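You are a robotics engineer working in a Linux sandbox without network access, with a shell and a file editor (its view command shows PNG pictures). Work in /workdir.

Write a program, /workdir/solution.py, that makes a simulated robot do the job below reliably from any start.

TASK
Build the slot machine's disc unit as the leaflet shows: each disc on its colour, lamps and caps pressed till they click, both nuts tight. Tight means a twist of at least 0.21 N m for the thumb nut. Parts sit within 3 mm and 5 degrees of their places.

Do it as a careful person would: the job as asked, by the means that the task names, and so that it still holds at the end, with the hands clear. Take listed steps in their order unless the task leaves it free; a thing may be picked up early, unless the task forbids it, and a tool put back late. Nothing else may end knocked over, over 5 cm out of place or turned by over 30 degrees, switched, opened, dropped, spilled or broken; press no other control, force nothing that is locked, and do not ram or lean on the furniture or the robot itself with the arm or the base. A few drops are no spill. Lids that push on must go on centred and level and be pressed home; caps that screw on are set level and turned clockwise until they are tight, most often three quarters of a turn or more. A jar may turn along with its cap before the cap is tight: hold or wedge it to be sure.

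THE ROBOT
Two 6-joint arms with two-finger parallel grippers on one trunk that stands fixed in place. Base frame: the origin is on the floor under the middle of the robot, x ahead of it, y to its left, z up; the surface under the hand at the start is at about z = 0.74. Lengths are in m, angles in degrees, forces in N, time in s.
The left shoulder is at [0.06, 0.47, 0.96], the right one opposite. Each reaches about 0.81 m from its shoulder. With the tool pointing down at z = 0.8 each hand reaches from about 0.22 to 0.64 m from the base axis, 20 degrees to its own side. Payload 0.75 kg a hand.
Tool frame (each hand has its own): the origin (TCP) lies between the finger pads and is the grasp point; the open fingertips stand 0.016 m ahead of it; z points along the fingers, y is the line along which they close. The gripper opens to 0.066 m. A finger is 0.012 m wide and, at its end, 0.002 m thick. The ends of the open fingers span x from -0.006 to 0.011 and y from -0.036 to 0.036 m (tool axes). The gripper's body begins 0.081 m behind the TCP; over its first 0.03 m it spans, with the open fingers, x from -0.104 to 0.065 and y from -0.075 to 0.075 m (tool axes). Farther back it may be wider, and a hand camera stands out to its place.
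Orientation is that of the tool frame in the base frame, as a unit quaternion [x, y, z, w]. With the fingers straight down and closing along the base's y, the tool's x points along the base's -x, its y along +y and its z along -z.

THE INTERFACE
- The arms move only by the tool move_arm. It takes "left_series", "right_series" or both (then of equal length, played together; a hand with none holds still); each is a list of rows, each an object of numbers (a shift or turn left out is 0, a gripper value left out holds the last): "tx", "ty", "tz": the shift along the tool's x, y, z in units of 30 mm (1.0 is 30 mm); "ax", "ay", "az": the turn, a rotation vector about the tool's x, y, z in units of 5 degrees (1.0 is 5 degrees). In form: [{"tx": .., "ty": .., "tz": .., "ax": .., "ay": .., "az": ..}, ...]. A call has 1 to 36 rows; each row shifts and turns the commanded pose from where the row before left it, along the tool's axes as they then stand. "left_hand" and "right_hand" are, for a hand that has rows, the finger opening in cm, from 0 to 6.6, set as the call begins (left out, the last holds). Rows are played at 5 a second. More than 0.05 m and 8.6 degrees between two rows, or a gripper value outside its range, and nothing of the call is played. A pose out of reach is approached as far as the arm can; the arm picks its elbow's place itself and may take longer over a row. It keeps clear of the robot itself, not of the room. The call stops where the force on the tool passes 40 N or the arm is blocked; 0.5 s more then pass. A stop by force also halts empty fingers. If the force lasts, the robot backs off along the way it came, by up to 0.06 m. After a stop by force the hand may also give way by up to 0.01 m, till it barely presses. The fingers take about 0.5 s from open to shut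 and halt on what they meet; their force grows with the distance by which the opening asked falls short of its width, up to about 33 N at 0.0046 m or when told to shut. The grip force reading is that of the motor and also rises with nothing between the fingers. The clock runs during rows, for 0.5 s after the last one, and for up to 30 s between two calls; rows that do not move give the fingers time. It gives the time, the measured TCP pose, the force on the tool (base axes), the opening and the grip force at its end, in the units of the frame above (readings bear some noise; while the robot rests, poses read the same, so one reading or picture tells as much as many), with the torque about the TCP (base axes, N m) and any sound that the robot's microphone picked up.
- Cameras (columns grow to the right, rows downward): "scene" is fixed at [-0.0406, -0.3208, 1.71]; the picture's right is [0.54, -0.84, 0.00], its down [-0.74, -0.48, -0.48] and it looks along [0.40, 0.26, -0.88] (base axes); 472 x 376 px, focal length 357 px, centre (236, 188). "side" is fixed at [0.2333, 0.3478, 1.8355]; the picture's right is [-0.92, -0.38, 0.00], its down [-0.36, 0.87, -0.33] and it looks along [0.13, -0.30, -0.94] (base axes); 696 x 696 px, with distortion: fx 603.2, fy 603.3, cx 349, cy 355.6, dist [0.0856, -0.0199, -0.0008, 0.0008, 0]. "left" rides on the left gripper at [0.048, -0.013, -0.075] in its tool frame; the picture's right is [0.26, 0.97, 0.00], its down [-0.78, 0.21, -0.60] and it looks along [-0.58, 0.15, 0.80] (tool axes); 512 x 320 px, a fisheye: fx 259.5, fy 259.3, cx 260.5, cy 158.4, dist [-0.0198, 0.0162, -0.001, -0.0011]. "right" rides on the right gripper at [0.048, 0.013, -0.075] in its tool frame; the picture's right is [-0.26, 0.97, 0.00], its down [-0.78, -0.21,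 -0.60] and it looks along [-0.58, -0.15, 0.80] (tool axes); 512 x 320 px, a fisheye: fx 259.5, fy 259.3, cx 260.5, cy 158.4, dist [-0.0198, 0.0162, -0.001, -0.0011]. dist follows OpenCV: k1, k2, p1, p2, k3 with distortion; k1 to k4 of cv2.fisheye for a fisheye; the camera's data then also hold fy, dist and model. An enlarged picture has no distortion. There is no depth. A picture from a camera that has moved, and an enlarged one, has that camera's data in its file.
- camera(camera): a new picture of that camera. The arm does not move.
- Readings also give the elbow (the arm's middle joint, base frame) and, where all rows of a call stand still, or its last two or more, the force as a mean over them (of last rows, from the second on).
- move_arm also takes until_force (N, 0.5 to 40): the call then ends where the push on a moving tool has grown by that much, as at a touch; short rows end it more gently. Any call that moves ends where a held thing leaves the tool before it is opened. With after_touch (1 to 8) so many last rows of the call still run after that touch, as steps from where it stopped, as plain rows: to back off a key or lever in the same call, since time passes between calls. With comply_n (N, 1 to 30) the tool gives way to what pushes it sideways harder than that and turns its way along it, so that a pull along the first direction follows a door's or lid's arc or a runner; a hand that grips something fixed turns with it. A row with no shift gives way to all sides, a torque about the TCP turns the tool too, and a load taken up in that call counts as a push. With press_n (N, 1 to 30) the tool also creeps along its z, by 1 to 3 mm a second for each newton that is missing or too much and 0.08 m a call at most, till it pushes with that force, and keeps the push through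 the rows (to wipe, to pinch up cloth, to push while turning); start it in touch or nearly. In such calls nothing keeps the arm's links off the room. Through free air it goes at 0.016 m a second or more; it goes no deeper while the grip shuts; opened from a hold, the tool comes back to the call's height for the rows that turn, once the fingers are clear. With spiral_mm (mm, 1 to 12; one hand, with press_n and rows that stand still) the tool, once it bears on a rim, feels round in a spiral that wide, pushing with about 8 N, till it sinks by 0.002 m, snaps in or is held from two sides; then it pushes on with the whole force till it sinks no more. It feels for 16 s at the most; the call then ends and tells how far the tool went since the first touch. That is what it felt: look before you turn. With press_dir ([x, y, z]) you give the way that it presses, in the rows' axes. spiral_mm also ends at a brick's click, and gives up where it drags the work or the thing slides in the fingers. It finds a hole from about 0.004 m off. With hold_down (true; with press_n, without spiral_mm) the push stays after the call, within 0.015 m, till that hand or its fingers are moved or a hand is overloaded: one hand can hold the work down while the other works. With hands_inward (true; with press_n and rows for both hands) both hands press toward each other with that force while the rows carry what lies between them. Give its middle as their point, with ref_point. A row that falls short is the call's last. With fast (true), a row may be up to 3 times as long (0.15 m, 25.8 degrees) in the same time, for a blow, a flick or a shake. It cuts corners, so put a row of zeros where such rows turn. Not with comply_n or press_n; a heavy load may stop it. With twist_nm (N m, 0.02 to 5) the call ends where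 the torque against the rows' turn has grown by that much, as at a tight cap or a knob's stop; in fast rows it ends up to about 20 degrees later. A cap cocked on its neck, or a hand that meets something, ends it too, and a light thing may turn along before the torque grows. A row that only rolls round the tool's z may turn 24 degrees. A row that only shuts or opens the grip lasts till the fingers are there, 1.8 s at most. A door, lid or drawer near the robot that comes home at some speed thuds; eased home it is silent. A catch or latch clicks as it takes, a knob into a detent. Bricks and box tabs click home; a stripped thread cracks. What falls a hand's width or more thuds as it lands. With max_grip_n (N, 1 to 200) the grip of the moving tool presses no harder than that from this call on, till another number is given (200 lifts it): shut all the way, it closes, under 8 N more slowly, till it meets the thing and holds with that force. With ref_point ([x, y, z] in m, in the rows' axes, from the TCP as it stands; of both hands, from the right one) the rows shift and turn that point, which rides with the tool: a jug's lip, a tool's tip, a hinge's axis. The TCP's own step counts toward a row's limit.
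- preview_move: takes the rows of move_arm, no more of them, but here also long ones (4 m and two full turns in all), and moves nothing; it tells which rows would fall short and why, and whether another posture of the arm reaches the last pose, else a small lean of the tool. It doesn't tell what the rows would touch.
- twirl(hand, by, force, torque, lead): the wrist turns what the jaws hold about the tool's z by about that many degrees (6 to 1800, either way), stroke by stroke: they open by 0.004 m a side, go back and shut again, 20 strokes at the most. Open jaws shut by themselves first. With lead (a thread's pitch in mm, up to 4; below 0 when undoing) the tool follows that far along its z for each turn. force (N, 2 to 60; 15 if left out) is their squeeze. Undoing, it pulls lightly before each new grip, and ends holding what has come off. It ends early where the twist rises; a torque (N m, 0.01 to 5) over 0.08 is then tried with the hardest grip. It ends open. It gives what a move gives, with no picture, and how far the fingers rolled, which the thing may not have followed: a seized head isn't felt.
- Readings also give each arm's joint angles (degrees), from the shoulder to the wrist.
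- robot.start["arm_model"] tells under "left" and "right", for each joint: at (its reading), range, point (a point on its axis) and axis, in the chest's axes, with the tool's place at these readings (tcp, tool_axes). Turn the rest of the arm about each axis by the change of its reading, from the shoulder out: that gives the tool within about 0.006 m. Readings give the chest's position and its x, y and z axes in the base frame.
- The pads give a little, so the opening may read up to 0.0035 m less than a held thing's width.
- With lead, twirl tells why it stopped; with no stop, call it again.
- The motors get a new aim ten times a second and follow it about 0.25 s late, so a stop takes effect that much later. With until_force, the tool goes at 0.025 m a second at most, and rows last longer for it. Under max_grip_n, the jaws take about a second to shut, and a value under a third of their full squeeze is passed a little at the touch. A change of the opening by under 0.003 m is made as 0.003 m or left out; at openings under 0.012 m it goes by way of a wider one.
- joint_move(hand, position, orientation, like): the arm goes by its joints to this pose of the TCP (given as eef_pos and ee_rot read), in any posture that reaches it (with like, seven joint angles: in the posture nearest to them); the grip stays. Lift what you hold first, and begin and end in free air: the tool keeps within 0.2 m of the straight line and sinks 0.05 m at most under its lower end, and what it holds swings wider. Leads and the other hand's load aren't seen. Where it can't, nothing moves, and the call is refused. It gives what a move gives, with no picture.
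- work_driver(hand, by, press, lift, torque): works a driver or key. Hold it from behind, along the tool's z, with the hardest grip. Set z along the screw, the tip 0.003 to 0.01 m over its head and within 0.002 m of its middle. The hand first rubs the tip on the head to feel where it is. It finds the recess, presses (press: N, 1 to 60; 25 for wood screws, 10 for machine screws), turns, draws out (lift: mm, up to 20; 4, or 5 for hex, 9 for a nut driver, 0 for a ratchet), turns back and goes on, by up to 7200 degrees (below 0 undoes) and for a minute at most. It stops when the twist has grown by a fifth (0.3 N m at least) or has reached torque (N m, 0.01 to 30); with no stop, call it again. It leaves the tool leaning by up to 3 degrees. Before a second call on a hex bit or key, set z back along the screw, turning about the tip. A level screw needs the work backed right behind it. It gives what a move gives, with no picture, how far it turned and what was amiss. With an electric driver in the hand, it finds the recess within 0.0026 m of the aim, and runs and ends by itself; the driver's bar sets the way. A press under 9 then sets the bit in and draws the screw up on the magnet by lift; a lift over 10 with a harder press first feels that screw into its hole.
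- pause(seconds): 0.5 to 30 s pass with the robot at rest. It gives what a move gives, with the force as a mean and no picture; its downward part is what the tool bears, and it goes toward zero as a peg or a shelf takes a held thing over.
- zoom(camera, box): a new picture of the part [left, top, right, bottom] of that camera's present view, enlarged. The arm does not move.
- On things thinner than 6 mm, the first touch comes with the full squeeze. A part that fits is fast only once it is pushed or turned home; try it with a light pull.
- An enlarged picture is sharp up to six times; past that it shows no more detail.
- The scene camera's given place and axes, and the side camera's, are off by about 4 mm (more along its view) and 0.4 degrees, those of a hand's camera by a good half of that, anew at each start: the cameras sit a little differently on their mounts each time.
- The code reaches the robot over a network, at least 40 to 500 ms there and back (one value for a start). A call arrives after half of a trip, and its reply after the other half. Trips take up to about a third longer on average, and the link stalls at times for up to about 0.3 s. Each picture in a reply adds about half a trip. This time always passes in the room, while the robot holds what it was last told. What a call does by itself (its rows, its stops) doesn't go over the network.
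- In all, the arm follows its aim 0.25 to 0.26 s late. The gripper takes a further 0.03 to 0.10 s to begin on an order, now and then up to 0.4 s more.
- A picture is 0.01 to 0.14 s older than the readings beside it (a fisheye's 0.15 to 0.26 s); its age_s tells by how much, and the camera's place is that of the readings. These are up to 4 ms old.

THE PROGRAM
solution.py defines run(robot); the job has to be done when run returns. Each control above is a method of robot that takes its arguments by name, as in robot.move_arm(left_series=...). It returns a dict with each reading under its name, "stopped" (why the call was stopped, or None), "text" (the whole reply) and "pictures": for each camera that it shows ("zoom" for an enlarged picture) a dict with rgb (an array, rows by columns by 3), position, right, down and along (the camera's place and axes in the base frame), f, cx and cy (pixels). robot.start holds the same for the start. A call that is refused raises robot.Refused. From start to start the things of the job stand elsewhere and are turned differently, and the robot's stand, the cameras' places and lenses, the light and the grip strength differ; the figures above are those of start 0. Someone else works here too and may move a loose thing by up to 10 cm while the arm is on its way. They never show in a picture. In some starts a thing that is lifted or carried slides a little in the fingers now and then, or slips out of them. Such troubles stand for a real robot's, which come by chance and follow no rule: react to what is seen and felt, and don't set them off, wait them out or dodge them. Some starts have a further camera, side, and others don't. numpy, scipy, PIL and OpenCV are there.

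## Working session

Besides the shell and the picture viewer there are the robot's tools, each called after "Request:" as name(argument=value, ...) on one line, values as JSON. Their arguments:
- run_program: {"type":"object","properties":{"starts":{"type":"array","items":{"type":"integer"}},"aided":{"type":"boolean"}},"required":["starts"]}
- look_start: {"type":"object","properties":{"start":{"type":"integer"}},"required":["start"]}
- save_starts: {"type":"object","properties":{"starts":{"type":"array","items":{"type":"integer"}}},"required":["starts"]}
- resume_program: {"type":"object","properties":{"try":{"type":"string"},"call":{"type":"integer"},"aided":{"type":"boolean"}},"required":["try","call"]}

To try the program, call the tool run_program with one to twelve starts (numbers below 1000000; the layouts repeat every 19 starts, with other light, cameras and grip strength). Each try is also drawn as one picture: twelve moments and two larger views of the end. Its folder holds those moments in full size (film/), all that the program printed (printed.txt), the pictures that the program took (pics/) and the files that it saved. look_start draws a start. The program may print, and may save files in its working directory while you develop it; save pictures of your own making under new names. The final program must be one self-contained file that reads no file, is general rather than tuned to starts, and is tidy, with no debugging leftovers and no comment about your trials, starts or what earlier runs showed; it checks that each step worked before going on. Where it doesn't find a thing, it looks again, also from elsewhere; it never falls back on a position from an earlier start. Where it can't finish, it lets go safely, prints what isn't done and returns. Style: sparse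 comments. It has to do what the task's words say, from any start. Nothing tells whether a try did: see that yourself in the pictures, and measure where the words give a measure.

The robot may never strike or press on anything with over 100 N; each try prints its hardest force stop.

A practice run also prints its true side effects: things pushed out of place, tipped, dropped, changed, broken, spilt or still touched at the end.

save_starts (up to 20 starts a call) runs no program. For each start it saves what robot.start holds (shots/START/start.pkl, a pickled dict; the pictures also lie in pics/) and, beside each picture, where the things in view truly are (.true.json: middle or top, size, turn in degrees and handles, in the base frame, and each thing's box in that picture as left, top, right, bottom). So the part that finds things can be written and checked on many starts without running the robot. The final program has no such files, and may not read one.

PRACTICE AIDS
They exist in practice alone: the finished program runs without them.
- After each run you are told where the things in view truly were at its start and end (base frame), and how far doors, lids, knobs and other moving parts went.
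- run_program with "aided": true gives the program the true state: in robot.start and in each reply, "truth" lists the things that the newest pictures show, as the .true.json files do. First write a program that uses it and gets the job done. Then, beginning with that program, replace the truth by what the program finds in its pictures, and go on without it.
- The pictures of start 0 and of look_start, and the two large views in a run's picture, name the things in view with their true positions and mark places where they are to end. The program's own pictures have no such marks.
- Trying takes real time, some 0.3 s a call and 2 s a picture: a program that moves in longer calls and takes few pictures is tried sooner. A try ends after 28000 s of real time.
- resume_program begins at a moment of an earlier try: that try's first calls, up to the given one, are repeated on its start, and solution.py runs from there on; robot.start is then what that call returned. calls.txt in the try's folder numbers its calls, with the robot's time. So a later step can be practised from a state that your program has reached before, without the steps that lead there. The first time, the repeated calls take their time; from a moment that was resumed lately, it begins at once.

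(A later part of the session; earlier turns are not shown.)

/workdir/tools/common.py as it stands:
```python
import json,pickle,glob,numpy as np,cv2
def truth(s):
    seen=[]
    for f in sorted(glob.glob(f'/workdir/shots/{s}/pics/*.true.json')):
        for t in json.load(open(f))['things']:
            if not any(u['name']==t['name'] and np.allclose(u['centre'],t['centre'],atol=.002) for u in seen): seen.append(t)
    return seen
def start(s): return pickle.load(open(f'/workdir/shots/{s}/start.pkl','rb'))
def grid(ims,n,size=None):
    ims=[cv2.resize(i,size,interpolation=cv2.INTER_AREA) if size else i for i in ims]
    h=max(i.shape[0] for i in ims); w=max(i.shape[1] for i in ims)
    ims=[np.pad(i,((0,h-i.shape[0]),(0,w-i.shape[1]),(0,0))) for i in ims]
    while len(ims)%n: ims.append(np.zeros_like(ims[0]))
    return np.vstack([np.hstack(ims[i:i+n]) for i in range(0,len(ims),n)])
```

```bash
cd /workdir; cat $(ls -d runs/* | tail -1)/printed.txt | cut -c1-900
```

```text
zero 0.9 [0.3761, -0.3318, 1.034] [-0.002, 1.0, -0.004, -0.009] [23.6, -1.8, 0.0, 97.1, 0.0, 85.8, 23.4] [-1.1, -1.7, -1.4] [] None
t: 0.9
left_eef_pos: [0.3462, 0.0633, 0.9655]
left_ee_rot: [0.003, 1.0, 0.01, -0.008]
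left_force: [0.6, -1.1, 1.1]
left_mean force: [0.74, -1.05, 0.47]
left_moment: [0.04, -0.02, -0.01]
left_grip_width: 0.066
left_grasp_force: 0.1
left_joint angles: [54.8, 30.4, 0.0, 64.1, 0.1, 86.9, 54.4]
left_elbow: [0.1769, 0.304, 1.1892]
right_eef_pos: [0.3761, -0.3318, 1.034]
right_ee_rot: [-0.002, 1.0, -0.004, -0.009]
right_force: [-1.1, -1.7, -1.4]
right_mean force: [-1.83, -0.69, -0.68]
right_moment: [-0.03, -0.09, 0.0]
right_grip_width: 0.066
right_grasp_force: 0.0
right_joint angles: [23.6, -1.8, 0.0, 97.1, 0.0, 85.8, 23.4]
right_elbow: [0.1059, -0.4501, 1.2621]
right joints allow a turn about the tool's z of: [150.0, -190.0]
chest position: [0.0001, -0.0001, 0.9601]
chest axes: [[1.0, 0.0, 0.0], [0.0, 1.0, 0.0], [0.0, 0.0, 1.0]]
['stopped', 'text', 't', 'left_eef_pos', 'left_ee_rot', 'left_force', 'left_mean force', 'left_moment', 'left_grip_width', 'left_grasp_force', 'left_joint angles', 'left_elbow', 'right_eef_pos', 'right_ee_rot', 'right_force', 'right_mean force', 'right_moment', 'right_grip_width', 'right_grasp_force', 'right_joint angles', 'right_elbow', "right joints allow a turn about the tool's z of", 'chest position', 'chest axes', 'pictures']
zero 1.9 [0.3761, -0.3318, 1.034] [-0.002, 1.0, -0.004, -0.009] [23.6, -1.8, 0.0, 97.1, 0.0, 85.8, 23.4] [-1.8, -0.5, -1.5] [] None
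down60 3.0 [0.3757, -0.3321, 0.9788] [-0.001, 1.0, -0.003, -0.005] [23.6, -0.3, 0.0, 106.1, 0.0, 74.9, 23.4] [-0.3, 1.0, 2.9] [] None
zero 4.1 [0.3754, -0.3321, 0.9779] [-0.001, 1.0, -0.003, -0.005] [23.6, -0.3, 0.0, 106.3, 0.0, 74.6, 23.4] [1.1, 0.2, 2.8] [] None
zero 5.9 [0.3754, -0.3321, 0.9779] [-0.001, 1.0, -0.003, -0.005] [23.6, -0.3, 0.0, 106.3, 0.0, 74.6, 23.4] [0.6, 1.6, 2.8] [] None
y+1 6.9 [0.3756, -0.3323, 0.9768] [-0.001, 1.0, -0.003, -0.006] [23.6, -0.1, 0.0, 106.3, 0.0, 74.6, 23.4] [-1.4, -0.2, 1.9] [] None
y+1 7.8 [0.3755, -0.3322, 0.9759] [-0.001, 1.0, -0.004, -0.008] [23.6, 0.1, 0.0, 106.3, 0.0, 74.6, 23.4] [-1.1, -2.1, 1.4] [] None
y+1 8.8 [0.3755, -0.3321, 0.9759] [-0.002, 1.0, -0.004, -0.008] [23.6, 0.1, 0.0, 106.3, 0.0, 74.6, 23.4] [-1.0, -0.8, 0.2] [] None
y+1 9.8 [0.3751, -0.3307, 0.975] [-0.002, 1.0, -0.004, -0.009] [23.8, 0.2, 0.0, 106.3, 0.0, 74.6, 23.6] [-3.1, -1.1, 0.2] [] None
y+1 10.7 [0.3746, -0.3299, 0.9752] [-0.002, 1.0, -0.004, -0.009] [24.0, 0.2, 0.0, 106.3, 0.0, 74.6, 23.8] [-3.0, -1.5, -0.5] [] None
y+1 11.7 [0.3745, -0.3294, 0.9736] [-0.002, 1.0, -0.004, -0.01] [24.1, 0.4, 0.0, 106.3, 0.0, 74.6, 23.8] [-5.1, -2.6, -0.9] [] None
y+1 12.6 [0.3743, -0.329, 0.9735] [-0.002, 1.0, -0.004, -0.01] [24.2, 0.4, 0.0, 106.3, 0.0, 74.6, 23.9] [-3.1, -3.5, -0.5] [] None
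y+1 13.6 [0.3747, -0.3279, 0.9733] [-0.002, 1.0, -0.004, -0.01] [24.3, 0.6, 0.0, 106.1, 0.0, 74.7, 24.0] [-5.1, -3.7, -1.9] [] None
y-1 14.5 [0.3747, -0.3278, 0.9733] [-0.002, 1.0, -0.004, -0.01] [24.3, 0.6, 0.0, 106.1, 0.0, 74.6, 24.1] [-3.1, -2.2, -1.2] [] None
y-1 15.5 [0.3747, -0.3277, 0.9733] [-0.002, 1.0, -0.004, -0.01] [24.3, 0.6, 0.0, 106.1, 0.0, 74.6, 24.1] [-3.2, -1.1, -1.6] [] None
y-1 16.4 [0.3746, -0.3277, 0.9733] [-0.002, 1.0, -0.004, -0.01] [24.3, 0.6, 0.0, 106.1, 0.0, 74.6, 24.1] [-0.8, -1.2, -0.7] [] None
y-1 17.4 [0.3746, -0.3277, 0.9733] [-0.002, 1.0, -0.004, -0.01] [24.3, 0.6, 0.0, 106.1, 0.0, 74.6, 24.1] [-2.0, -0.6, -1.1] [] None
y-1 18.3 [0.3746, -0.3277, 0.9733] [-0.002, 1.0, -0.004, -0.01] [24.3, 0.6, 0.0, 106.1, 0.0, 74.6, 24.1] [-2.3, 0.2, -0.4] [] None
y-1 19.2 [0.3751, -0.3286, 0.9734] [-0.002, 1.0, -0.004, -0.01] [24.2, 0.6, 0.0, 106.1, 0.0, 74.6, 23.9] [-0.5, 1.6, -1.1] [] None
y-1 20.2 [0.3757, -0.3296, 0.9733] [-0.002, 1.0, -0.004, -0.01] [24.0, 0.6, 0.0, 106.1, 0.0, 74.6, 23.7] [0.6, 0.0, -0.2] [] None
y-1 21.2 [0.3758, -0.3297, 0.9733] [-0.002, 1.0, -0.004, -0.01] [24.0, 0.6, 0.0, 106.1, 0.0, 74.6, 23.7] [1.2, 1.2, 0.3] [] None
y-1 22.1 [0.3761, -0.3309, 0.9732] [-0.002, 1.0, -0.004, -0.01] [23.7, 0.6, 0.0, 106.1, 0.0, 74.6, 23.5] [2.4, 2.8, 0.3] [] None
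y-1 23.1 [0.3769, -0.3324, 0.9733] [-0.002, 1.0, -0.004, -0.01] [23.5, 0.6, 0.0, 106.1, 0.0, 74.6, 23.2] [4.2, 2.5, 0.6] [] None
x-2 24.1 [0.3769, -0.3326, 0.9733] [-0.002, 1.0, -0.004, -0.01] [23.4, 0.6, 0.0, 106.1, 0.0, 74.6, 23.2] [-0.4, 0.3, -1.7] [] None
x-2 25.1 [0.377, -0.3335, 0.9733] [-0.002, 1.0, -0.004, -0.01] [23.3, 0.6, 0.0, 106.1, 0.0, 74.7, 23.0] [-5.1, -0.8, -2.8] [] None
x-2 26.0 [0.378, -0.3338, 0.9737] [-0.002, 1.0, -0.004, -0.01] [23.2, 0.7, 0.0, 105.9, 0.0, 74.7, 22.9] [-6.5, -1.6, -1.9] [] None
x-2 26.9 [0.3807, -0.334, 0.974] [-0.002, 1.0, -0.004, -0.01] [23.0, 1.1, 0.0, 105.4, 0.0, 74.9, 22.7] [-5.0, -1.4, -2.5] [] None
x-2 27.9 [0.3823, -0.3338, 0.9731] [-0.002, 1.0, -0.004, -0.011] [22.9, 1.5, 0.0, 105.0, 0.0, 74.9, 22.6] [-5.3, -1.6, -2.0] [] None
x-2 28.9 [0.3843, -0.3334, 0.9736] [-0.002, 1.0, -0.004, -0.01] [22.8, 1.8, 0.0, 104.6, 0.0, 75.0, 22.6] [-7.4, -1.7, -2.2] [] None
z-2 29.8 [0.385, -0.3338, 0.9763] [-0.002, 1.0, -0.004, -0.011] [22.8, 1.8, 0.0, 104.1, 0.0, 75.5, 22.5] [-5.6, -2.6, -2.5] [] None
z-2 30.7 [0.3846, -0.334, 0.9766] [-0.002, 1.0, -0.005, -0.012] [22.8, 1.8, 0.0, 104.1, 0.0, 75.7, 22.5] [-4.8, -1.5, -2.7] [] None
z-2 31.7 [0.3854, -0.3336, 0.9777] [-0.002, 1.0, -0.005, -0.012] [22.8, 1.8, 0.0, 103.8, 0.0, 75.9, 22.5] [-4.6, -1.4, -1.3] [] None
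z-2 32.7 [0.3847, -0.3338, 0.9788] [-0.002, 1.0, -0.005, -0.013] [22.8, 1.8, 0.0, 103.6, 0.0, 76.3, 22.5] [-3.9, -0.6, -2.7] [] None
z-2 33.6 [0.3848, -0.3335, 0.9806] [-0.002, 1.0, -0.006, -0.014] [22.8, 1.8, 0.0, 103.2, 0.0, 76.8, 22.5] [-2.8, -0.9, -3.0] [] None
z-2 34.6 [0.3847, -0.3338, 0.982] [-0.002, 1.0, -0.007, -0.017] [22.8, 1.8, 0.0, 103.0, 0.0, 77.3, 22.5] [-2.0, 0.1, -2.8] [] None
{'stopped': None, 'text': 'right hand would fall short: row 1 (row 1: the arm is stretched; short by 0.087 m and 0.0 degrees; no clear posture reaches the last pose from here)', 'right hand would fall short': 'row 1 (row 1: the arm is stretched; short by 0.087 m and 0.0 degrees; no clear posture reaches the last pose from here)', 'pictures': {}}
t: 36.1
left_eef_pos: [0.3462, 0.0633, 0.9655]
left_ee_rot: [0.003, 1.0, 0.01, -0.008]
left_force: [0.0, -0.9, 0.7]
left_moment: [0.06, 0.0, -0.01]
left_grip_width: 0.066
left_grasp_force: 0.1
left_joint angles: [54.8, 30.4, 0.0, 64.1, 0.1, 86.9, 54.4]
left_elbow: [0.1769, 0.304, 1.1892]
right_eef_pos: [0.3995, -0.3026, 0.8984]
right_ee_rot: [-0.003, 1.0, -0.003, -0.005]
right_force: [1.6, 0.2, 3.4]
right_moment: [-0.08, 0.03, 0.12]
right_grip_width: 0.066
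right_grasp_force: 0.1
right_joint angles: [26.2, 11.4, 0.0, 107.3, 0.1, 62.0, 25.8]
right_elbow: [0.1661, -0.4181, 1.242]
chest position: [0.0001, -0.0001, 0.9601]
chest axes: [[1.0, 0.0, 0.0], [0.0, 1.0, 0.0], [0.0, 0.0, 1.0]] []
zero 37.0 [0.3997, -0.3026, 0.8977] [-0.003, 1.0, -0.003, -0.005] [26.2, 11.5, 0.0, 107.3, 0.1, 61.9, 25.9] [1.0, -0.1, 2.9] [] None
t: 38.3
left_eef_pos: [0.3462, 0.0633, 0.9655]
left_ee_rot: [0.003, 1.0, 0.01, -0.008]
left_force: [0.1, 0.1, 0.6]
left_mean force: [0.74, -0.8, 0.41]
left_moment: [0.05, -0.02, 0.03]
left_grip_width: 0.066
left_grasp_force: 0.1
left_joint angles: [54.8, 30.4, 0.0, 64.1, 0.1, 86.9, 54.4]
left_elbow: [0.1769, 0.304, 1.1892]
right_eef_pos: [0.3997, -0.3026, 0.8977]
right_ee_rot: [-0.003, 1.0, -0.003, -0.005]
right_force: [0.3, -0.4, 2.4]
right_mean force: [0.46, -0.63, 2.05]
right_moment: [-0.08, 0.08, 0.11]
right_grip_width: 0.066
right_grasp_force: 0.0
right_joint angles: [26.2, 11.5, 0.0, 107.3, 0.1, 61.9, 25.9]
right_elbow: [0.1661, -0.4181, 1.242]
chest position: [0.0001, -0.0001, 0.9601]
chest axes: [[1.0, 0.0, 0.0], [0.0, 1.0, 0.0], [0.0, 0.0, 1.0]]
taken ['stopped', 'text', 'taken', 'pictures']
1.26 times; it has an f, cx and cy of its own ['stopped', 'text', '1.26 times; it has an f, cx and cy of its own', 'pictures']
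0.46 times; it has an f, cx and cy of its own {'position': array([ 0.3531, -0.2899,  0.9737]), 'right': array([ 0.2508,  0.968 , -0.0056]), 'down': array([ 0.7837, -0.1996,  0.5882]), 'along': array([ 0.5683, -0.1519, -0.8087]), 'f': 119.4, 'cx': 255.8, 'cy': 255.8, 'age_s': 0.208, 'rgb': (512, 512, 3)}
```

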